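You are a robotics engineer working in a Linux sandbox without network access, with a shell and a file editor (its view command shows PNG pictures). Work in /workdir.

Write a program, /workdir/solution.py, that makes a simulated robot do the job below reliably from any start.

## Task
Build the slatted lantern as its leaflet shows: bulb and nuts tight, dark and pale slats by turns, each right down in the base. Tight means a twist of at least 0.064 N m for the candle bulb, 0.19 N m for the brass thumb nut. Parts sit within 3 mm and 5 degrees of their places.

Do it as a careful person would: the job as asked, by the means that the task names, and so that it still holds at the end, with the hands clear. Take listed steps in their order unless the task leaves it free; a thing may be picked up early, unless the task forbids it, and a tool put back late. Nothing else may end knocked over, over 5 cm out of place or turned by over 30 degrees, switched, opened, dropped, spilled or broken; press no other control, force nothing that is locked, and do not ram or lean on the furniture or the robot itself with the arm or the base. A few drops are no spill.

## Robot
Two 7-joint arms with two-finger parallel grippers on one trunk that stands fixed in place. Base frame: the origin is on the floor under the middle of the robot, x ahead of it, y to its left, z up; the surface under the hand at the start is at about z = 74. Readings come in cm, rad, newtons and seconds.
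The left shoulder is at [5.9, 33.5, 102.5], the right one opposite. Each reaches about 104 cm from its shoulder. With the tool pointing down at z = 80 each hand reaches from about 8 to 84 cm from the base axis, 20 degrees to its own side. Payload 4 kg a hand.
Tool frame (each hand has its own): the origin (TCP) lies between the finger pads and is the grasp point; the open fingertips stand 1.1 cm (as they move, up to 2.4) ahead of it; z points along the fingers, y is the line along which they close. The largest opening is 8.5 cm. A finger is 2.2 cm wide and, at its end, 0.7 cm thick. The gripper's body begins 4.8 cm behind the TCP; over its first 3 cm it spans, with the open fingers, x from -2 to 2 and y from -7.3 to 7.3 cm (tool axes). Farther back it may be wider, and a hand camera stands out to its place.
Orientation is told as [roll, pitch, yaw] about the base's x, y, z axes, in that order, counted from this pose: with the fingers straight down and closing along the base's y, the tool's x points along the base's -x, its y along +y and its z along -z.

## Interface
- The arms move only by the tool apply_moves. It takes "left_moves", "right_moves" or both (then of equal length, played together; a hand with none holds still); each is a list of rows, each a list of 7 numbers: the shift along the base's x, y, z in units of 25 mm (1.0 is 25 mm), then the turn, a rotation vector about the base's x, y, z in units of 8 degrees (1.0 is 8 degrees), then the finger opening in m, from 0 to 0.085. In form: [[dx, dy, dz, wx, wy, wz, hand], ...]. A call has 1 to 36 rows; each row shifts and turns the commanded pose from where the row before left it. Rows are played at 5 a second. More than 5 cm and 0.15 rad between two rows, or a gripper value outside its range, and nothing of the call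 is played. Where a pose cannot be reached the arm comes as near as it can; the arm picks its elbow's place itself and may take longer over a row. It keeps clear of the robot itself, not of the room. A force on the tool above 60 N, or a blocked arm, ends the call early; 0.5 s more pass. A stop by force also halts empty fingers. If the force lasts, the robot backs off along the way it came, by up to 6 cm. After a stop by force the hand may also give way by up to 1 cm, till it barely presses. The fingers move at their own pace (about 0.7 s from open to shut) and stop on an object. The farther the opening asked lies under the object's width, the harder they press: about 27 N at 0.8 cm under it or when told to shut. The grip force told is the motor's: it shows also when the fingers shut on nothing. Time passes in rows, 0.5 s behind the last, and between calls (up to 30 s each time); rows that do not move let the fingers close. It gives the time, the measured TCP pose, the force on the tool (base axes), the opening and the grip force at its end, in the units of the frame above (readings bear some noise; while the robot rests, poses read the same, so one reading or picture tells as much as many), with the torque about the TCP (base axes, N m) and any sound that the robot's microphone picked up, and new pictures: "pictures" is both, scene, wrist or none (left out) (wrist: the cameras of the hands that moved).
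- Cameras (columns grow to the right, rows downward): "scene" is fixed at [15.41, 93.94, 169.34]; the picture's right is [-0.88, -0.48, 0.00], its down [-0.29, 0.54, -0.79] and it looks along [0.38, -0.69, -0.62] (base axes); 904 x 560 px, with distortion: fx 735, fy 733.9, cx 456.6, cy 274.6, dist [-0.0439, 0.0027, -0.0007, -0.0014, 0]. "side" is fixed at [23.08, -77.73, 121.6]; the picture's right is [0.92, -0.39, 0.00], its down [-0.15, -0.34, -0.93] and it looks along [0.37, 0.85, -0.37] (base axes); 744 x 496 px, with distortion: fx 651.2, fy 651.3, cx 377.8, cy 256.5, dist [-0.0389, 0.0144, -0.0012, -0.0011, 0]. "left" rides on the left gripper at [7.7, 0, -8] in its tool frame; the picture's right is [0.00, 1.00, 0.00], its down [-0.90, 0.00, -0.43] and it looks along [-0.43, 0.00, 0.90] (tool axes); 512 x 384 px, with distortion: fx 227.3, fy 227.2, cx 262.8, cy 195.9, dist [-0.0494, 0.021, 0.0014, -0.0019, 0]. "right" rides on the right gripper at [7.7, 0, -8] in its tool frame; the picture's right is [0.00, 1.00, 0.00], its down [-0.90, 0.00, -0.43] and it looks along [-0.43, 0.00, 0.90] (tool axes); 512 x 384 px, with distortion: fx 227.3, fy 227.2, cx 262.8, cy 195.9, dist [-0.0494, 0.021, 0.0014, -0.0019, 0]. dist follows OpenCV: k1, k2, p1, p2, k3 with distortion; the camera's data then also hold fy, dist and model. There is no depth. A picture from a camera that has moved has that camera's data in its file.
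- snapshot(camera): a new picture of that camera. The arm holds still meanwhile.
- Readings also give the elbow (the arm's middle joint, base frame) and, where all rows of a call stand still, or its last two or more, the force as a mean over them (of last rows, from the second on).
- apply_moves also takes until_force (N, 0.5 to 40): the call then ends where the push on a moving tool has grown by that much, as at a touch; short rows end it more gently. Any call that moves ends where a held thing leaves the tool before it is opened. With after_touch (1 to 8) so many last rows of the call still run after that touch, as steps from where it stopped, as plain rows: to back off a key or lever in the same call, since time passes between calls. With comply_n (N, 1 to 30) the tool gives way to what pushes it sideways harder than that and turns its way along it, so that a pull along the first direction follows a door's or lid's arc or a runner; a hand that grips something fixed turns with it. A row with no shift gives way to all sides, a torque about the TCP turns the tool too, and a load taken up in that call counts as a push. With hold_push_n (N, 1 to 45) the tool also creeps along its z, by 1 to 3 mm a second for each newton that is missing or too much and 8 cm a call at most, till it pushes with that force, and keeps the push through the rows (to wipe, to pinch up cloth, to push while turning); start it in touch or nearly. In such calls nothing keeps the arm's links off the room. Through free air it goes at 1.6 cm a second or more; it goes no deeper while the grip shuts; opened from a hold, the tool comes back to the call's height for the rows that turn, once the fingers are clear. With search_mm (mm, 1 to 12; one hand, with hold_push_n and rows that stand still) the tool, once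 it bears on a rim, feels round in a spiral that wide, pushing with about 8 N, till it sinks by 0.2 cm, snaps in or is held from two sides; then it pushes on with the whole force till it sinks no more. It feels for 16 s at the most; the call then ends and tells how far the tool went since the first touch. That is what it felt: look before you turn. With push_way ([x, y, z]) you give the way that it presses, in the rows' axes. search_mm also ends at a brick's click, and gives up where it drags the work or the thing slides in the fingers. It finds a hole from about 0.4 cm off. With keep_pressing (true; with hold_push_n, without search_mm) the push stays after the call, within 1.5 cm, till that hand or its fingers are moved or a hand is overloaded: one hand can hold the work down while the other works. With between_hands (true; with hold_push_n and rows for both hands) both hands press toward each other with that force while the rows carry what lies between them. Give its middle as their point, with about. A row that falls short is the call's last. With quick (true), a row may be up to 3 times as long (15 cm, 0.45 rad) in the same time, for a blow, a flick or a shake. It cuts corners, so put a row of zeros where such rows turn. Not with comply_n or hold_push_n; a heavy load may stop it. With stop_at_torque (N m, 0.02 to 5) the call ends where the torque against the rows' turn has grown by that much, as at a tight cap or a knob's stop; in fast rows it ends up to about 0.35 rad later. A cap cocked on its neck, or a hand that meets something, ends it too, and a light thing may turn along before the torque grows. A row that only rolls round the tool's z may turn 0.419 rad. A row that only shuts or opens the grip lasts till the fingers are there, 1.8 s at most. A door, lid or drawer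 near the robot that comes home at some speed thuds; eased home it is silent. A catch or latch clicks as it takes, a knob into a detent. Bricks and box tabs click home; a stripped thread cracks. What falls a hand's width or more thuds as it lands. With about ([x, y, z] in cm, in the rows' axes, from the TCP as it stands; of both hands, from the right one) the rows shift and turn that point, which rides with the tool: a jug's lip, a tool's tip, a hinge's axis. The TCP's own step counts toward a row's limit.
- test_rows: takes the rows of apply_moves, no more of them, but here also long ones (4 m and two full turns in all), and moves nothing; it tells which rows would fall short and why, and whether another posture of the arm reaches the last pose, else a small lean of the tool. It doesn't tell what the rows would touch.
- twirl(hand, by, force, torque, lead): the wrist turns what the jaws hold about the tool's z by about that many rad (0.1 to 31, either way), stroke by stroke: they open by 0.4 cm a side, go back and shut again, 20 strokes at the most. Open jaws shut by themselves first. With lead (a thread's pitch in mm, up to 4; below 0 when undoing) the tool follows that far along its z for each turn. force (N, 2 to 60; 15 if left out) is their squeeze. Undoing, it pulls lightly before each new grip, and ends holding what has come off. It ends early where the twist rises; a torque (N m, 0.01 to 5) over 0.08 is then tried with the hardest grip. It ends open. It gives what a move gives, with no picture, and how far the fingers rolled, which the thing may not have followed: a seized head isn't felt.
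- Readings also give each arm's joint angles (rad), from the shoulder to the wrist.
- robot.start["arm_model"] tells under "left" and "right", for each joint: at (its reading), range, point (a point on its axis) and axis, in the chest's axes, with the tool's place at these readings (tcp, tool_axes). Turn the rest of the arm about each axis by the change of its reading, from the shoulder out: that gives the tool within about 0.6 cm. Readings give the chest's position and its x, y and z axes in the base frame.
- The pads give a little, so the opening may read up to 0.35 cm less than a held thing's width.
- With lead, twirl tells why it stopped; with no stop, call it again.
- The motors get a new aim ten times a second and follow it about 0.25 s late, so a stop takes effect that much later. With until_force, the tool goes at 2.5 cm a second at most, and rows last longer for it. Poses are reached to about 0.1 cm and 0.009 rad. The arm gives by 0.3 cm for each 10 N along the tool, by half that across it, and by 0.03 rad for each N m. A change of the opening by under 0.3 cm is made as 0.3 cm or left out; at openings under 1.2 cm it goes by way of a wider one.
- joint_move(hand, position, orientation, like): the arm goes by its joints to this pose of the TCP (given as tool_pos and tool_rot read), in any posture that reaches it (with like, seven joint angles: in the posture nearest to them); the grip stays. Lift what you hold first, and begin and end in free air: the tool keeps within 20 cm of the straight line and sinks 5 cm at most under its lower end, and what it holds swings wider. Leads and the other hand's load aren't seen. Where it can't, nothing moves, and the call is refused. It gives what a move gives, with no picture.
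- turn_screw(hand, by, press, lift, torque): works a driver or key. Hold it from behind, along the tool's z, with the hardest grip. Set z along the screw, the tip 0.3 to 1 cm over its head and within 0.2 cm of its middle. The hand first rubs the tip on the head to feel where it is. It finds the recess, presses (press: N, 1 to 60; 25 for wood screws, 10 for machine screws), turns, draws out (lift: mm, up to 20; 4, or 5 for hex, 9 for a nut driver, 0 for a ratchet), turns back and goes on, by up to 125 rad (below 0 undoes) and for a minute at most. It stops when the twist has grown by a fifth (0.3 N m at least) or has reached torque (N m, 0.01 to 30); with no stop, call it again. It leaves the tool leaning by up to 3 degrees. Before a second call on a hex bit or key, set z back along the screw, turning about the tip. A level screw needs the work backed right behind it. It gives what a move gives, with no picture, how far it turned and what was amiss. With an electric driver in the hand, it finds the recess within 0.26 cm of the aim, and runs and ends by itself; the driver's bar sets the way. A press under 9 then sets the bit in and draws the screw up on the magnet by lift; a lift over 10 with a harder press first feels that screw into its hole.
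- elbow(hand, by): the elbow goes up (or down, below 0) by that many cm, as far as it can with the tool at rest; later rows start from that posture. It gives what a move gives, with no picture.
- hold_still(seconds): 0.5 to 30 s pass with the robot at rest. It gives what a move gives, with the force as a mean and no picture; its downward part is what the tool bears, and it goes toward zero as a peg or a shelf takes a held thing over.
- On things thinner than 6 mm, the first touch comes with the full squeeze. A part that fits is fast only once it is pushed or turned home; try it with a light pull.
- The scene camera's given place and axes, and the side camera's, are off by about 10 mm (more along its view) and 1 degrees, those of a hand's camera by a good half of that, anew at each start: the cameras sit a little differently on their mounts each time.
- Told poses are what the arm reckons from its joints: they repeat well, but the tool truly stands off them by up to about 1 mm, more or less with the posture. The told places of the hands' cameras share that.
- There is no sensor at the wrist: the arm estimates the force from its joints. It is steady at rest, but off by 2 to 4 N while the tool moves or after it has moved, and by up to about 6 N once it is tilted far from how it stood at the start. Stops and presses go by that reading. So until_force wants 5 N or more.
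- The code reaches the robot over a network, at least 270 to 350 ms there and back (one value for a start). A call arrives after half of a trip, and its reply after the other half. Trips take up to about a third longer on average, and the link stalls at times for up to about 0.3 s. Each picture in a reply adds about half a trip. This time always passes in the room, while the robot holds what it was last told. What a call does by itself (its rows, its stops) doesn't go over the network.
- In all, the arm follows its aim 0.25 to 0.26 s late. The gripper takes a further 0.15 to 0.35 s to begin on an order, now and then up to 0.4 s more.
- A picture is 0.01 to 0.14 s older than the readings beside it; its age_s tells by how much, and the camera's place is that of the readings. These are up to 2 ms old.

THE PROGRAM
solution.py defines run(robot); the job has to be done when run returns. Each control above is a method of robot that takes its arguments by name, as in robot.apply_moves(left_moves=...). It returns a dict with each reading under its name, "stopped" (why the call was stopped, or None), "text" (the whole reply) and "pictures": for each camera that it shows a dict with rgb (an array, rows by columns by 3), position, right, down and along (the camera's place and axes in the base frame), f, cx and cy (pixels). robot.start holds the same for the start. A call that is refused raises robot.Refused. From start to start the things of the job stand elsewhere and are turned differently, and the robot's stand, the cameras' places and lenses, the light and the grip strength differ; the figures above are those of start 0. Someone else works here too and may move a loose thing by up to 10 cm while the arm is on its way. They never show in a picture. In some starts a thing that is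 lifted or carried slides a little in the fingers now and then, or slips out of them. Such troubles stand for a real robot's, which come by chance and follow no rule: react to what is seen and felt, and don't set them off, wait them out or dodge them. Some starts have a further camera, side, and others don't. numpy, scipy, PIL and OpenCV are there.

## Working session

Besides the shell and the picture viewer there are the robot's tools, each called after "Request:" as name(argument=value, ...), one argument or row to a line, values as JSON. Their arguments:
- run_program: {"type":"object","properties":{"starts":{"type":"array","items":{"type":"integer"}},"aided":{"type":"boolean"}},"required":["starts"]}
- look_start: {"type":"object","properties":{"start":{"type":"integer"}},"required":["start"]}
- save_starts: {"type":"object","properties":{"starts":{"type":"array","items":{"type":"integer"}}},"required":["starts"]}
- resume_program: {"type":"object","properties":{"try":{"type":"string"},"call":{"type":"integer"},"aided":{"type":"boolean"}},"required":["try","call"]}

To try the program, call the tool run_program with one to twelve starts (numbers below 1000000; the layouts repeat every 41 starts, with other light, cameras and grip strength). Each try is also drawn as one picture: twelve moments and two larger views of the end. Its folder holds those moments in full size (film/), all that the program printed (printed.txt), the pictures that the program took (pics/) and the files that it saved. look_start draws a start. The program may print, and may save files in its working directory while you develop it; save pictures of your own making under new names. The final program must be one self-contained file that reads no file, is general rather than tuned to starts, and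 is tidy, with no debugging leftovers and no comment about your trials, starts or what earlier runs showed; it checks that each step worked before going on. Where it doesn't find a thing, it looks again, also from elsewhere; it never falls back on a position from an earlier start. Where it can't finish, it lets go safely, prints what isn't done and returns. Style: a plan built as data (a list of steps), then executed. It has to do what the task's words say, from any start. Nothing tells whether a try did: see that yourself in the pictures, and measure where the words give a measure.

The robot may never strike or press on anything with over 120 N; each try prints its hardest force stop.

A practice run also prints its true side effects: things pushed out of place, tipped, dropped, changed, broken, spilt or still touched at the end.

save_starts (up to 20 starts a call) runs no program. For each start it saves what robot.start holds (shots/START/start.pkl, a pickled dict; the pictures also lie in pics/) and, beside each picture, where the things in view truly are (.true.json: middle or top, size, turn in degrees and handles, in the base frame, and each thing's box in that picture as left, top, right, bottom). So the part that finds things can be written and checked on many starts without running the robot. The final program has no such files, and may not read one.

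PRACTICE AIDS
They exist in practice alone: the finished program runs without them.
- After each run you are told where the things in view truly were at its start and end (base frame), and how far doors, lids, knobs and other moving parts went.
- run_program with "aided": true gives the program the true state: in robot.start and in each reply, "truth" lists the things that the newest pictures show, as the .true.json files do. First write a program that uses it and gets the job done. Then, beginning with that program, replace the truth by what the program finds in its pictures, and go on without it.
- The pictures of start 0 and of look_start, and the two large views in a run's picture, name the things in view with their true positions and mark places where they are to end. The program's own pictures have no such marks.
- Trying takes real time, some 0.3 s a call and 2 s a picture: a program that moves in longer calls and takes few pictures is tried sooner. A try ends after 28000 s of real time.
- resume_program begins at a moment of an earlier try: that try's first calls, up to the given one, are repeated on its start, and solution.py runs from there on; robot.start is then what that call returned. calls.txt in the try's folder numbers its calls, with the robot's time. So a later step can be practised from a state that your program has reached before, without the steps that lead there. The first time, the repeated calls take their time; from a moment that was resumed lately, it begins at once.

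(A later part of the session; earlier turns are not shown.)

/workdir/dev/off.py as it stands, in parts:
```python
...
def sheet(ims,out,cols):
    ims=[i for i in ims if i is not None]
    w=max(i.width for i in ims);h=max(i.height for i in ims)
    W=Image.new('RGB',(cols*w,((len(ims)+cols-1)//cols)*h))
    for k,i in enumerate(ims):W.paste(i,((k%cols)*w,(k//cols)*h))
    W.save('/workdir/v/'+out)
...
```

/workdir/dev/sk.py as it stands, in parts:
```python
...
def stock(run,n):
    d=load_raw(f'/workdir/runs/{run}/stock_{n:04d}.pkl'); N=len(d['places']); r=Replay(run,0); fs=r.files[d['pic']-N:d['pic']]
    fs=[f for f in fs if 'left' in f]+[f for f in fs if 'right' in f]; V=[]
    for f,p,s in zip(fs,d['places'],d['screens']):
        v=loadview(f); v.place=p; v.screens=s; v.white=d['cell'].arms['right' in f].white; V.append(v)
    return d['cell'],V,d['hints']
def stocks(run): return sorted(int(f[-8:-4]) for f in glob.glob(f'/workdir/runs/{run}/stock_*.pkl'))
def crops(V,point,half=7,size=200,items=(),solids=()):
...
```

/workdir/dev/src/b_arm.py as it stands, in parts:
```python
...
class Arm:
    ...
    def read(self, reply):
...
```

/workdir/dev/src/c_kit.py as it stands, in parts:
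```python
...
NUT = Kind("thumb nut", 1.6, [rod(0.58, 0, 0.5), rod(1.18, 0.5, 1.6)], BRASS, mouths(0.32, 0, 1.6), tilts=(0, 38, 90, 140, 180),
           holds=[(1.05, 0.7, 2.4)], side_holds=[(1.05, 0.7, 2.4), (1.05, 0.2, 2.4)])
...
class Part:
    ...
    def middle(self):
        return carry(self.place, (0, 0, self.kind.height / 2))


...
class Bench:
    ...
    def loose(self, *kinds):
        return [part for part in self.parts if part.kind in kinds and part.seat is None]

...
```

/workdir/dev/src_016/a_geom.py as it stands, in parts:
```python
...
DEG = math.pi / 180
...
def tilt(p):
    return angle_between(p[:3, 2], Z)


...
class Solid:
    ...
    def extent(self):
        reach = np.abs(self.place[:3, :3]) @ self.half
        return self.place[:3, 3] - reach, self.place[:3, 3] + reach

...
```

Request:
run_program(
  starts=[88,97,121,84],
)

```text
start 88: the program ran to its end; ended at 1850 s after 747 calls; force stops 0; side effects: none; picture: runs/020_start88/film.png
truly, at the start (base frame, cm): brass collar middle [50.5, 33.5, 75.8], turned 54.0 degrees; opal shade middle [76.4, 19.2, 80.7], turned 120.0 degrees; top frame middle [72.5, 33.0, 76.9], turned -90.0 degrees; corner sleeve middle [58.5, 40.0, 81.7], turned -90.0 degrees; corner sleeve middle [58.5, 34.5, 81.7], turned -90.0 degrees; corner sleeve middle [58.5, 29.0, 81.7], turned -90.0 degrees; corner sleeve middle [58.5, 23.5, 81.7], turned -90.0 degrees; dark slat middle [56.0, -21.3, 84.4], turned 0.0 degrees; pale slat middle [65.0, -26.3, 84.4], turned 0.0 degrees; dark slat middle [56.0, -31.3, 84.4], turned 0.0 degrees; pale slat middle [56.0, -26.3, 84.4], turned 0.0 degrees; dark slat middle [65.0, -36.3, 84.4], turned 0.0 degrees; pale slat middle [65.0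, -21.3, 84.4], turned 0.0 degrees; dark slat middle [65.0, -31.3, 84.4], turned 0.0 degrees; pale slat middle [56.0, -36.3, 84.4], turned 0.0 degrees; candle bulb middle [61.5, -13.5, 79.8], turned -90.0 degrees
truly, at the end (base frame, cm): brass collar middle [67.1, 0.9, 78.3], turned -49.0 degrees; opal shade middle [67.2, 1.0, 83.4], turned 104.0 degrees; top frame middle [67.1, 1.0, 91.1], turned -90.0 degrees; corner sleeve middle [61.2, -4.8, 84.1], turned -106.0 degrees; corner sleeve middle [61.3, 6.8, 84.1], turned -105.0 degrees; corner sleeve middle [72.9, -4.9, 84.1], turned -121.0 degrees; corner sleeve middle [73.0, 6.7, 84.1], turned -92.0 degrees; dark slat middle [69.0, 6.8, 85.0], turned 0.0 degrees; pale slat middle [69.0, -4.8, 85.0], turned 0.0 degrees; dark slat middle [65.2, -4.8, 85.0], turned 0.0 degrees; pale slat middle [65.2, 6.8, 85.0], turned 0.0 degrees; dark slat middle [61.3, 2.9, 85.0], turned 90.0 degrees; pale slat middle [72.9, 2.8, 85.0], turned 89.0 degrees; dark slat middle [72.9, -0.9, 85.0], turned 91.0 degrees; pale slat middle [61.3, -0.9, 85.0], turned 90.0 degrees; candle bulb middle [67.1, 1.0, 83.0], turned -69.0 degrees
screw the far right nut tight: the thumb nut is not seen in its place
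The lantern is built.
END call 747 t=1849.8 real 4455 pics 227

start 97: the program ran to its end; ended at 2164 s after 835 calls; force stops 0; side effects: none; picture: runs/020_start97/film.png
truly, at the start (base frame, cm): brass collar middle [72.9, 19.2, 75.9], turned 87.0 degrees; opal shade middle [51.9, 13.7, 80.7], turned -4.0 degrees; top frame middle [72.5, 33.0, 76.9], turned -90.0 degrees; corner sleeve middle [58.5, 40.0, 81.7], turned -90.0 degrees; corner sleeve middle [58.5, 34.5, 81.7], turned -90.0 degrees; corner sleeve middle [58.5, 29.0, 81.7], turned -90.0 degrees; corner sleeve middle [58.5, 23.5, 81.7], turned -90.0 degrees; dark slat middle [56.0, -21.3, 84.4], turned 0.0 degrees; pale slat middle [65.0, -26.3, 84.4], turned 0.0 degrees; dark slat middle [56.0, -31.3, 84.4], turned 0.0 degrees; pale slat middle [56.0, -26.3, 84.4], turned 0.0 degrees; dark slat middle [65.0, -36.3, 84.4], turned 0.0 degrees; pale slat middle [65.0, -21.3, 84.4], turned 0.0 degrees; dark slat middle [65.0, -31.3, 84.4], turned 0.0 degrees; pale slat middle [56.0, -36.3, 84.4], turned 0.0 degrees; candle bulb middle [61.5, -13.5, 79.8], turned -90.0 degrees
truly, at the end (base frame, cm): brass collar middle [67.0, 1.1, 78.3], turned 57.0 degrees; opal shade middle [67.0, 1.0, 83.4], turned -4.0 degrees; top frame middle [67.0, 1.1, 91.1], turned -90.0 degrees; corner sleeve middle [61.1, -4.8, 84.1], turned -108.0 degrees; corner sleeve middle [61.1, 6.8, 84.1], turned -100.0 degrees; corner sleeve middle [72.7, -4.8, 84.1], turned -120.0 degrees; corner sleeve middle [72.8, 6.8, 84.1], turned -91.0 degrees; dark slat middle [56.0, -21.2, 84.4], turned 0.0 degrees; pale slat middle [65.0, -26.2, 84.4], turned 0.0 degrees; dark slat middle [56.0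, -31.2, 84.4], turned 0.0 degrees; pale slat middle [56.0, -26.2, 84.4], turned 0.0 degrees; dark slat middle [65.0, -36.2, 84.4], turned 0.0 degrees; pale slat middle [65.0, -21.2, 84.4], turned 0.0 degrees; dark slat middle [65.0, -31.2, 84.4], turned 0.0 degrees; pale slat middle [56.0, -36.2, 84.4], turned 0.0 degrees; candle bulb middle [66.9, 1.0, 83.0], turned -69.0 degrees
screw the far right nut tight: the thumb nut is not seen in its place
screw the far right nut tight: the thumb nut is not seen in its place
screw the far right nut tight: the thumb nut is not seen in its place
screw the far right nut tight: the thumb nut is not seen in its place
screw the far right nut tight: the thumb nut is not seen in its place
nut onto the near right rod: the thumb nut cannot be taken as it lies
nut onto the near right rod: the thumb nut cannot be taken as it lies
nut onto the near right rod: the thumb nut cannot be taken as it lies
nut onto the near right rod: the thumb nut cannot be taken as it lies
nut onto the near right rod: the thumb nut cannot be taken as it lies
nut onto the near right rod: the thumb nut cannot be taken as it lies
nut onto the near right rod: the thumb nut cannot be taken as it lies
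nut onto the near right rod: the thumb nut cannot be taken as it lies
Not done: nut onto the near right rod; screw the near right nut tight; dark slat into the far side; dark slat into the left side; dark slat into the right side;
END call 835 t=2163.4 real 4928 pics 301

start 121: the program ran to its end; ended at 2430 s after 1018 calls; force stops 0; side effects: none; picture: runs/020_start121/film.png
truly, at the start (base frame, cm): brass collar middle [76.0, 7.0, 75.9], turned -90.0 degrees; opal shade middle [65.0, 6.7, 80.7], turned -10.0 degrees; top frame middle [72.5, 23.0, 76.9], turned -90.0 degrees; corner sleeve middle [58.5, 30.0, 81.7], turned -90.0 degrees; corner sleeve middle [58.5, 24.5, 81.7], turned -90.0 degrees; corner sleeve middle [58.5, 19.0, 81.7], turned -90.0 degrees; corner sleeve middle [58.5, 13.5, 81.7], turned -90.0 degrees; dark slat middle [56.0, -31.3, 84.4], turned 0.0 degrees; pale slat middle [65.0, -36.3, 84.4], turned 0.0 degrees; dark slat middle [56.0, -41.3, 84.4], turned 0.0 degrees; pale slat middle [56.0, -36.3, 84.4], turned 0.0 degrees; dark slat middle [65.0, -46.3, 84.4], turned 0.0 degrees; pale slat middle [65.0, -31.3, 84.4], turned 0.0 degrees; dark slat middle [65.0, -41.3, 84.4], turned 0.0 degrees; pale slat middle [56.0, -46.3, 84.4], turned 0.0 degrees; candle bulb middle [58.8, -27.0, 77.0], turned 119.0 degrees
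truly, at the end (base frame, cm): brass collar middle [67.1, -8.9, 78.3], turned -58.0 degrees; opal shade middle [67.2, -9.0, 83.4], turned -9.0 degrees; top frame middle [67.1, -9.0, 91.1], turned -90.0 degrees; corner sleeve middle [61.3, -14.9, 84.1], turned -120.0 degrees; corner sleeve middle [61.2, -3.2, 84.1], turned -109.0 degrees; corner sleeve middle [72.9, -14.7, 84.1], turned -137.0 degrees; corner sleeve middle [72.8, -3.1, 84.1], turned -104.0 degrees; dark slat middle [68.9, -3.2, 85.0], turned 0.0 degrees; pale slat middle [69.0, -14.8, 85.0], turned 1.0 degrees; dark slat middle [65.3, -14.8, 85.0], turned 1.0 degrees; pale slat middle [65.1, -3.2, 85.0], turned 0.0 degrees; dark slat middle [61.2, -7.1, 85.0], turned 90.0 degrees; pale slat middle [72.8, -7.0, 85.0], turned 90.0 degrees; dark slat middle [72.9, -10.8, 85.0], turned 90.0 degrees; pale slat middle [61.3, -10.9, 85.0], turned 91.0 degrees; candle bulb middle [67.1, -9.0, 83.0], turned -61.0 degrees
frame onto the rods: the left arm stopped: stopped in row 6 (left hand): the held thing left the tool; the commanded pose is now the measured one
nut onto the far left rod: the thumb nut is not where it was
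pale slat into the far side: the pale slat does not go into its place
pale slat into the far side: the pale slat does not go into its place
pale slat into the far side: the pale slat is not seen in its place
The lantern is built.
END call 1018 t=2429.8 real 6231 pics 336

start 84: the program ran to its end; ended at 1770 s after 654 calls; force stops 0; side effects: none; picture: runs/020_start84/film.png
truly, at the start (base frame, cm): brass collar middle [51.8, 38.6, 75.9], turned 6.0 degrees; opal shade middle [58.3, 18.8, 80.7], turned -147.0 degrees; top frame middle [72.5, 38.0, 76.9], turned -90.0 degrees; corner sleeve middle [58.5, 45.0, 81.7], turned -90.0 degrees; corner sleeve middle [58.5, 39.5, 81.7], turned -90.0 degrees; corner sleeve middle [58.5, 34.0, 81.7], turned -90.0 degrees; corner sleeve middle [58.5, 28.5, 81.7], turned -90.0 degrees; dark slat middle [56.0, -16.3, 84.4], turned 0.0 degrees; pale slat middle [65.0, -21.3, 84.4], turned 0.0 degrees; dark slat middle [56.0, -26.3, 84.4], turned 0.0 degrees; pale slat middle [56.0, -21.3, 84.4], turned 0.0 degrees; dark slat middle [65.0, -31.3, 84.4], turned 0.0 degrees; pale slat middle [65.0, -16.3, 84.4], turned 0.0 degrees; dark slat middle [65.0, -26.3, 84.4], turned 0.0 degrees; pale slat middle [56.0, -31.3, 84.4], turned 0.0 degrees; candle bulb middle [65.7, -10.8, 77.0], turned 173.0 degrees
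truly, at the end (base frame, cm): brass collar middle [67.0, 6.0, 78.3], turned -25.0 degrees; opal shade middle [67.1, 6.0, 83.4], turned -146.0 degrees; top frame middle [67.0, 6.0, 91.1], turned 179.0 degrees; corner sleeve middle [61.1, 0.2, 84.1], turned -135.0 degrees; corner sleeve middle [61.3, 11.8, 84.1], turned -100.0 degrees; corner sleeve middle [72.7, 0.1, 84.1], turned -120.0 degrees; corner sleeve middle [72.9, 11.7, 84.1], turned -106.0 degrees; dark slat middle [56.0, -16.2, 84.4], turned 0.0 degrees; pale slat middle [65.0, -21.2, 84.4], turned 0.0 degrees; dark slat middle [56.0, -26.2, 84.4], turned 0.0 degrees; pale slat middle [56.0, -21.2, 84.4], turned 0.0 degrees; dark slat middle [65.0, -31.2, 84.4], turned 0.0 degrees; pale slat middle [65.0, -16.2, 84.4], turned 0.0 degrees; dark slat middle [65.0, -26.2, 84.4], turned 0.0 degrees; pale slat middle [56.0, -31.2, 84.4], turned 0.0 degrees; candle bulb middle [67.0, 6.0, 83.0], turned 26.0 degrees
nut onto the near right rod: the thumb nut cannot be taken as it lies
nut onto the near right rod: the thumb nut cannot be taken as it lies
nut onto the near right rod: the thumb nut cannot be taken as it lies
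nut onto the near right rod: the thumb nut cannot be taken as it lies
nut onto the near right rod: the thumb nut cannot be taken as it lies
nut onto the near right rod: the thumb nut cannot be taken as it lies
nut onto the near right rod: the thumb nut cannot be taken as it lies
nut onto the near right rod: the thumb nut cannot be taken as it lies
Not done: nut onto the near right rod; screw the near right nut tight; dark slat into the far side; dark slat into the left side; dark slat into the right side;
END call 654 t=1769.5 real 4696 pics 226
```

```bash
cd /workdir/dev; for s in 84 97; do echo == $s; grep -n -E "^STEP|survey|thumb nut \[" ../runs/020_start$s/log.txt | cut -c1-150 | head -70; done; ls ../runs/020_start84 | head -5; tail -n 30 ../runs/020_start84/log.txt | cut -c1-200
```

```text
== 84
1:STEP 0 call 0 t=0.0 real 0: find the parts
2:    survey cpu 34 lantern [67.03  5.93 77.55] ax [0. 0.] tilt 0.0 hd 0.1
7:      thumb nut [ 83.06 -13.3   75.15] ax [0. 0.] tilt 0.0 hd 0.0 0.80
8:      thumb nut [53.68 28.05 75.15] ax [0. 0.] tilt 0.0 hd 0.0 0.76
9:      thumb nut [57.61 -6.72 75.15] ax [0. 0.] tilt 0.0 hd 0.0 0.71
10:      thumb nut [47.68 17.22 75.59] ax [-1.  -0.6] tilt 178.9 hd -0.0 0.65
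12:STEP 1 call 21 t=27.9 real 96: collar over the socket
23:STEP 2 call 43 t=99.3 real 187: bulb into the socket
37:STEP 3 call 83 t=180.3 real 303: screw the bulb tight
42:STEP 4 call 89 t=300.8 real 616: shade into the collar
53:STEP 5 call 114 t=348.1 real 695: sleeve onto the far left rod
63:STEP 6 call 138 t=385.6 real 771: sleeve onto the far right rod
74:STEP 7 call 165 t=441.5 real 877: sleeve onto the near left rod
87:STEP 8 call 191 t=490.8 real 1036: sleeve onto the near right rod
99:STEP 9 call 216 t=554.1 real 1222: frame onto the rods
112:STEP 10 call 241 t=594.4 real 1326: nut onto the far left rod
123:STEP 11 call 266 t=630.0 real 1403: screw the far left nut tight
127:STEP 12 call 323 t=800.8 real 2142: nut onto the far right rod
138:STEP 13 call 348 t=853.3 real 2228: screw the far right nut tight
142:STEP 14 call 421 t=1042.1 real 2830: nut onto the near left rod
153:STEP 15 call 444 t=1081.9 real 2902: screw the near left nut tight
157:STEP 16 call 475 t=1213.8 real 3309: nut onto the near right rod
161:    survey cpu 2 lantern [67.03  5.93 77.55] ax [0. 0.] tilt 0.0 hd 0.1
170:      thumb nut [47.69 17.2  75.58] ax [-1.  -0.7] tilt 178.8 hd -0.0 0.67
175:    survey cpu 2 lantern [67.03  5.93 77.55] ax [0. 0.] tilt 0.0 hd 0.1
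184:      thumb nut [47.68 17.22 75.57] ax [-0.8 -0.7] tilt 179.0 hd -0.0 0.64
189:    survey cpu 2 lantern [67.03  5.93 77.55] ax [0. 0.] tilt 0.0 hd 0.1
198:      thumb nut [47.67 17.23 75.57] ax [-0.8 -0.7] tilt 178.9 hd -0.0 0.66
203:    survey cpu 2 lantern [67.03  5.93 77.55] ax [0. 0.] tilt 0.0 hd 0.1
212:      thumb nut [47.68 17.21 75.57] ax [-0.7 -0.8] tilt 178.9 hd -0.0 0.67
217:    survey cpu 2 lantern [67.03  5.93 77.55] ax [0. 0.] tilt 0.0 hd 0.1
226:      thumb nut [47.68 17.23 75.56] ax [-0.6 -0.8] tilt 179.0 hd -0.0 0.63
231:    survey cpu 2 lantern [67.03  5.93 77.55] ax [0. 0.] tilt 0.0 hd 0.1
240:      thumb nut [47.67 17.23 75.57] ax [-0.7 -0.8] tilt 178.9 hd -0.0 0.66
245:    survey cpu 2 lantern [67.03  5.93 77.55] ax [0. 0.] tilt 0.0 hd 0.1
254:      thumb nut [47.68 17.21 75.58] ax [-0.7 -1. ] tilt 178.8 hd -0.0 0.67
258:STEP 17 call 652 t=1733.9 real 4669: let go
259:STEP 18 call 652 t=1733.9 real 4669: hands clear
== 97
1:STEP 0 call 0 t=0.0 real 0: find the parts
2:    survey cpu 35 lantern [66.95  1.02 77.57] ax [0. 0.] tilt 0.0 hd -0.0
7:      thumb nut [ 71.86 -17.29  75.17] ax [0. 0.] tilt 0.0 hd 0.0 0.79
8:      thumb nut [51.05 28.12 75.17] ax [0. 0.] tilt 0.0 hd 0.0 0.75
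9:      thumb nut [50.42 -6.79 74.29] ax [-36.    3.4] tilt 36.3 hd -100.3 0.68
10:      thumb nut [47.21 19.4  75.61] ax [-0.3 -0.6] tilt 179.3 hd -0.0 0.65
12:STEP 1 call 21 t=31.1 real 102: collar over the socket
26:STEP 2 call 51 t=112.1 real 219: bulb into the socket
36:STEP 3 call 73 t=154.9 real 279: screw the bulb tight
40:STEP 4 call 78 t=249.9 real 527: shade into the collar
51:STEP 5 call 103 t=298.7 real 609: sleeve onto the far left rod
62:STEP 6 call 125 t=336.3 real 679: sleeve onto the far right rod
72:STEP 7 call 148 t=390.9 real 778: sleeve onto the near left rod
85:STEP 8 call 174 t=441.8 real 930: sleeve onto the near right rod
97:STEP 9 call 198 t=503.1 real 1102: frame onto the rods
108:STEP 10 call 223 t=553.0 real 1192: nut onto the far left rod
119:STEP 11 call 246 t=600.5 real 1276: screw the far left nut tight
124:STEP 12 call 313 t=795.9 real 2046: nut onto the far right rod
135:STEP 13 call 340 t=851.6 real 2146: screw the far right nut tight
141:    survey cpu 2 lantern [66.95  1.02 77.57] ax [0. 0.] tilt 0.0 hd -0.0
150:      thumb nut [72.62 -4.88 91.54] ax [ 0.1 -0.2] tilt 0.3 hd -119.9 0.73
151:      thumb nut [50.4  -6.78 74.28] ax [-36.    3.1] tilt 36.2 hd -100.0 0.68
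152:      thumb nut [47.24 19.4  75.57] ax [-0.4 -0.5] tilt 179.3 hd -0.0 0.63
159:    survey cpu 2 lantern [66.95  1.02 77.57] ax [0. 0.] tilt 0.0 hd -0.0
168:      thumb nut [72.63 -4.88 91.5 ] ax [-0.1 -0.2] tilt 0.2 hd -119.9 0.73
169:      thumb nut [50.41 -6.75 74.25] ax [-36.1   2.8] tilt 36.2 hd -99.7 0.71
170:      thumb nut [47.23 19.38 75.58] ax [-0.4 -0.5] tilt 179.4 hd -0.0 0.63
177:    survey cpu 2 lantern [66.95  1.02 77.57] ax [0. 0.] tilt 0.0 hd -0.0
186:      thumb nut [72.67 -4.89 91.52] ax [ 0.2 -0. ] tilt 0.2 hd -119.9 0.76
187:      thumb nut [50.4  -6.77 74.26] ax [-36.    2.5] tilt 36.1 hd -99.5 0.67
188:      thumb nut [47.24 19.39 75.58] ax [-0.5 -0.5] tilt 179.3 hd -0.0 0.64
195:    survey cpu 2 lantern [66.95  1.02 77.57] ax [0. 0.] tilt 0.0 hd -0.0
204:      thumb nut [72.61 -4.86 91.55] ax [-0.1 -0.6] tilt 0.6 hd -119.9 0.71
205:      thumb nut [50.4  -6.76 74.27] ax [-35.9   2.1] tilt 36.0 hd -99.2 0.69
206:      thumb nut [47.23 19.38 75.59] ax [-0.5 -0.6] tilt 179.2 hd -0.0 0.65
213:    survey cpu 2 lantern [66.95  1.02 77.57] ax [0. 0.] tilt 0.0 hd -0.0
222:      thumb nut [72.64 -4.87 91.51] ax [ 0.  -0.2] tilt 0.2 hd -119.9 0.74
223:      thumb nut [50.41 -6.73 74.26] ax [-35.9   1.9] tilt 36.0 hd -98.9 0.71
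224:      thumb nut [47.23 19.39 75.59] ax [-0.5 -0.5] tilt 179.3 hd -0.0 0.62
229:STEP 14 call 603 t=1427.7 real 3340: nut onto the near left rod
240:STEP 15 call 627 t=1477.1 real 3418: screw the near left nut tight
244:STEP 16 call 656 t=1593.7 real 3742: nut onto the near right rod
248:    survey cpu 2 lantern [66.95  1.02 77.57] ax [0. 0.] tilt 0.0 hd -0.0
257:      thumb nut [47.22 19.38 75.57] ax [-0.5 -0.6] tilt 179.2 hd -0.0 0.64
262:    survey cpu 2 lantern [66.95  1.02 77.57] ax [0. 0.] tilt 0.0 hd -0.0
271:      thumb nut [47.23 19.37 75.57] ax [-0.7 -0.6] tilt 179.1 hd -0.0 0.65
276:    survey cpu 2 lantern [66.95  1.02 77.57] ax [0. 0.] tilt 0.0 hd -0.0
285:      thumb nut [47.24 19.4  75.58] ax [-0.6 -0.5] tilt 179.2 hd -0.0 0.63
290:    survey cpu 2 lantern [66.95  1.02 77.57] ax [0. 0.] tilt 0.0 hd -0.0
299:      thumb nut [47.22 19.39 75.56] ax [-0.7 -0.6] tilt 179.1 hd -0.0 0.64
304:    survey cpu 2 lantern [66.95  1.02 77.57] ax [0. 0.] tilt 0.0 hd -0.0
313:      thumb nut [47.23 19.39 75.59] ax [-0.7 -0.7] tilt 179.0 hd -0.0 0.64
318:    survey cpu 2 lantern [66.95  1.02 77.57] ax [0. 0.] tilt 0.0 hd -0.0
327:      thumb nut [47.23 19.38 75.58] ax [-0.5 -0.8] tilt 179.1 hd -0.0 0.61
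332:    survey cpu 2 lantern [66.95  1.02 77.57] ax [0. 0.] tilt 0.0 hd -0.0
341:      thumb nut [47.23 19.39 75.58] ax [-0.5 -0.7] tilt 179.1 hd -0.0 0.64
345:STEP 17 call 833 t=2127.2 real 4904: let go
346:STEP 18 call 833 t=2127.2 real 4904: hands clear
calls.txt
film
film.png
log.txt
moves.txt
      dark slat [ 56.05 -16.66  75.62] ax [0.  2.2] tilt 2.2 hd -179.9 0.71
      dark slat [ 65.08 -31.67  75.61] ax [-0.   2.2] tilt 2.2 hd 179.9 0.66
      dark slat [ 56.05 -26.68  75.59] ax [0.1 2.3] tilt 2.3 hd -179.5 0.65
      dark slat [ 65.05 -26.68  75.58] ax [-0.   2.3] tilt 2.3 hd -179.6 0.62
      pale slat [ 56.03 -31.68  75.59] ax [0.1 2.3] tilt 2.3 hd -179.9 0.71
      pale slat [ 65.07 -16.62  75.58] ax [-0.   2.1] tilt 2.1 hd -179.8 0.69
      pale slat [ 65.04 -21.63  75.57] ax [0.1 2.1] tilt 2.1 hd -179.7 0.69
      pale slat [ 55.97 -21.34  75.51] ax [ 0.7 -0.3] tilt 0.7 hd -179.2 0.51
      thumb nut [47.67 17.23 75.57] ax [-0.7 -0.8] tilt 178.9 hd -0.0 0.66
      bulb holder [61.53 -8.62 75.22] ax [0.5 0.3] tilt 0.6 hd -0.2 0.78
    shove None cpu 108.6
nut onto the near right rod: the thumb nut cannot be taken as it lies
  RECOVER 626
    survey cpu 2 lantern [67.03  5.93 77.55] ax [0. 0.] tilt 0.0 hd 0.1
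      dark slat [ 56.04 -16.67  75.58] ax [0.1 2.3] tilt 2.3 hd -179.6 0.69
      dark slat [ 65.04 -31.69  75.62] ax [0.  2.3] tilt 2.3 hd 179.9 0.68
      dark slat [ 56.06 -26.65  75.6 ] ax [-0.1  2.2] tilt 2.2 hd -179.5 0.66
      dark slat [ 65.05 -26.66  75.59] ax [-0.   2.2] tilt 2.2 hd -179.6 0.64
      pale slat [ 56.01 -31.69  75.62] ax [0.1 2.3] tilt 2.3 hd 180.0 0.74
      pale slat [ 65.01 -16.61  75.59] ax [0.4 2.1] tilt 2.1 hd -179.8 0.71
      pale slat [ 65.03 -21.67  75.57] ax [0.2 2.3] tilt 2.3 hd -179.5 0.70
      pale slat [ 55.97 -21.39  75.4 ] ax [0.6 0.4] tilt 0.7 hd -179.2 0.49
      thumb nut [47.68 17.21 75.58] ax [-0.7 -1. ] tilt 178.8 hd -0.0 0.67
      bulb holder [61.53 -8.62 75.22] ax [0.5 0.3] tilt 0.6 hd -0.2 0.78
    shove None cpu 109.5
nut onto the near right rod: the thumb nut cannot be taken as it lies
STEP 17 call 652 t=1733.9 real 4669: let go
STEP 18 call 652 t=1733.9 real 4669: hands clear
Not done: nut onto the near right rod; screw the near right nut tight; dark slat into the far side; dark slat into the left side; dark slat into the right side; dark slat into the near side; pale slat
END call 654 t=1769.5 real 4696 pics 226
```

View /workdir/runs/020_start84/film.png

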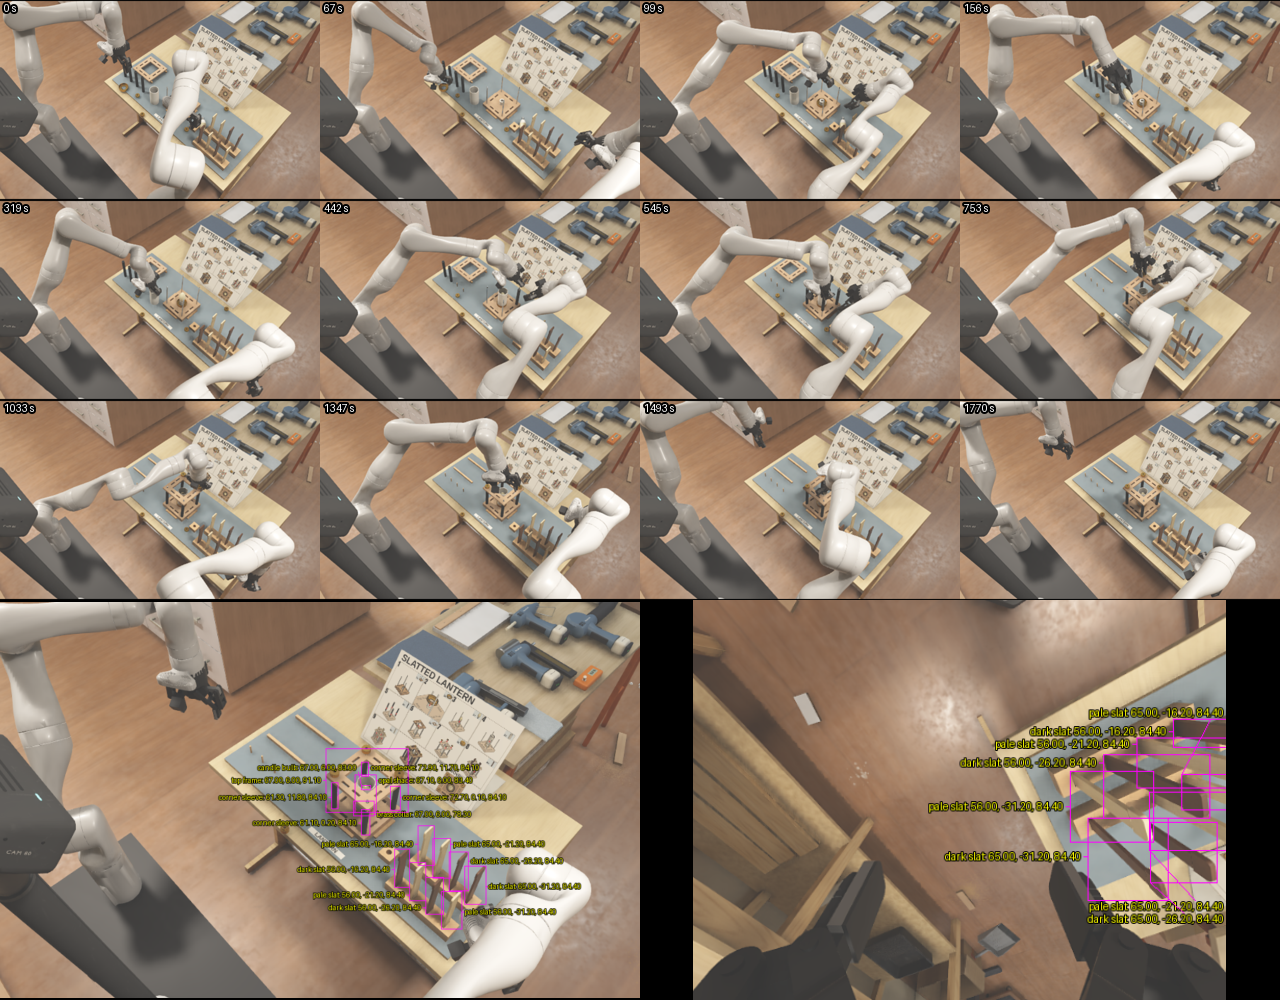

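```bash
cd /workdir/dev; export OMP_NUM_THREADS=1; cat > t40.py <<'E'
exec(open('sk.py').read())
ims=[]
for run in sys.argv[1:]:
    n=stocks(run)[-1]; c,V,h=stock(run,n); b=c.bench
    for p in b.loose(NUT):
        if p.place[0,3]<49:
            print(run,p.place[:3,3],tilt(p.place)/DEG,p.merit, b.mat.extent(), b.surroundings[0].extent())
            ims+=crops(V,p.middle(),3,250)[:5]+crops(V,p.middle(),3,250,[(NUT,p.place)])[:5]
sheet(ims,'a.png',5)
E
python t40.py 020_start84 020_start97
```

```text
020_start84 [47.67 17.23 75.57] 178.90449914227426 0.6557981377785057 (array([ 51.25, -36.75,  74.15]), array([83.75, 48.75, 75.15])) (array([ 46.75, -39.75,   0.  ]), array([113.75,  51.75,  74.15]))
020_start97 [47.23 19.38 75.58] 179.10865626039063 0.6064544779586138 (array([ 51.25, -41.5 ,  74.17]), array([83.5 , 43.75, 75.17])) (array([ 46.75, -44.5 ,   0.  ]), array([113.5 ,  46.75,  74.17]))
```

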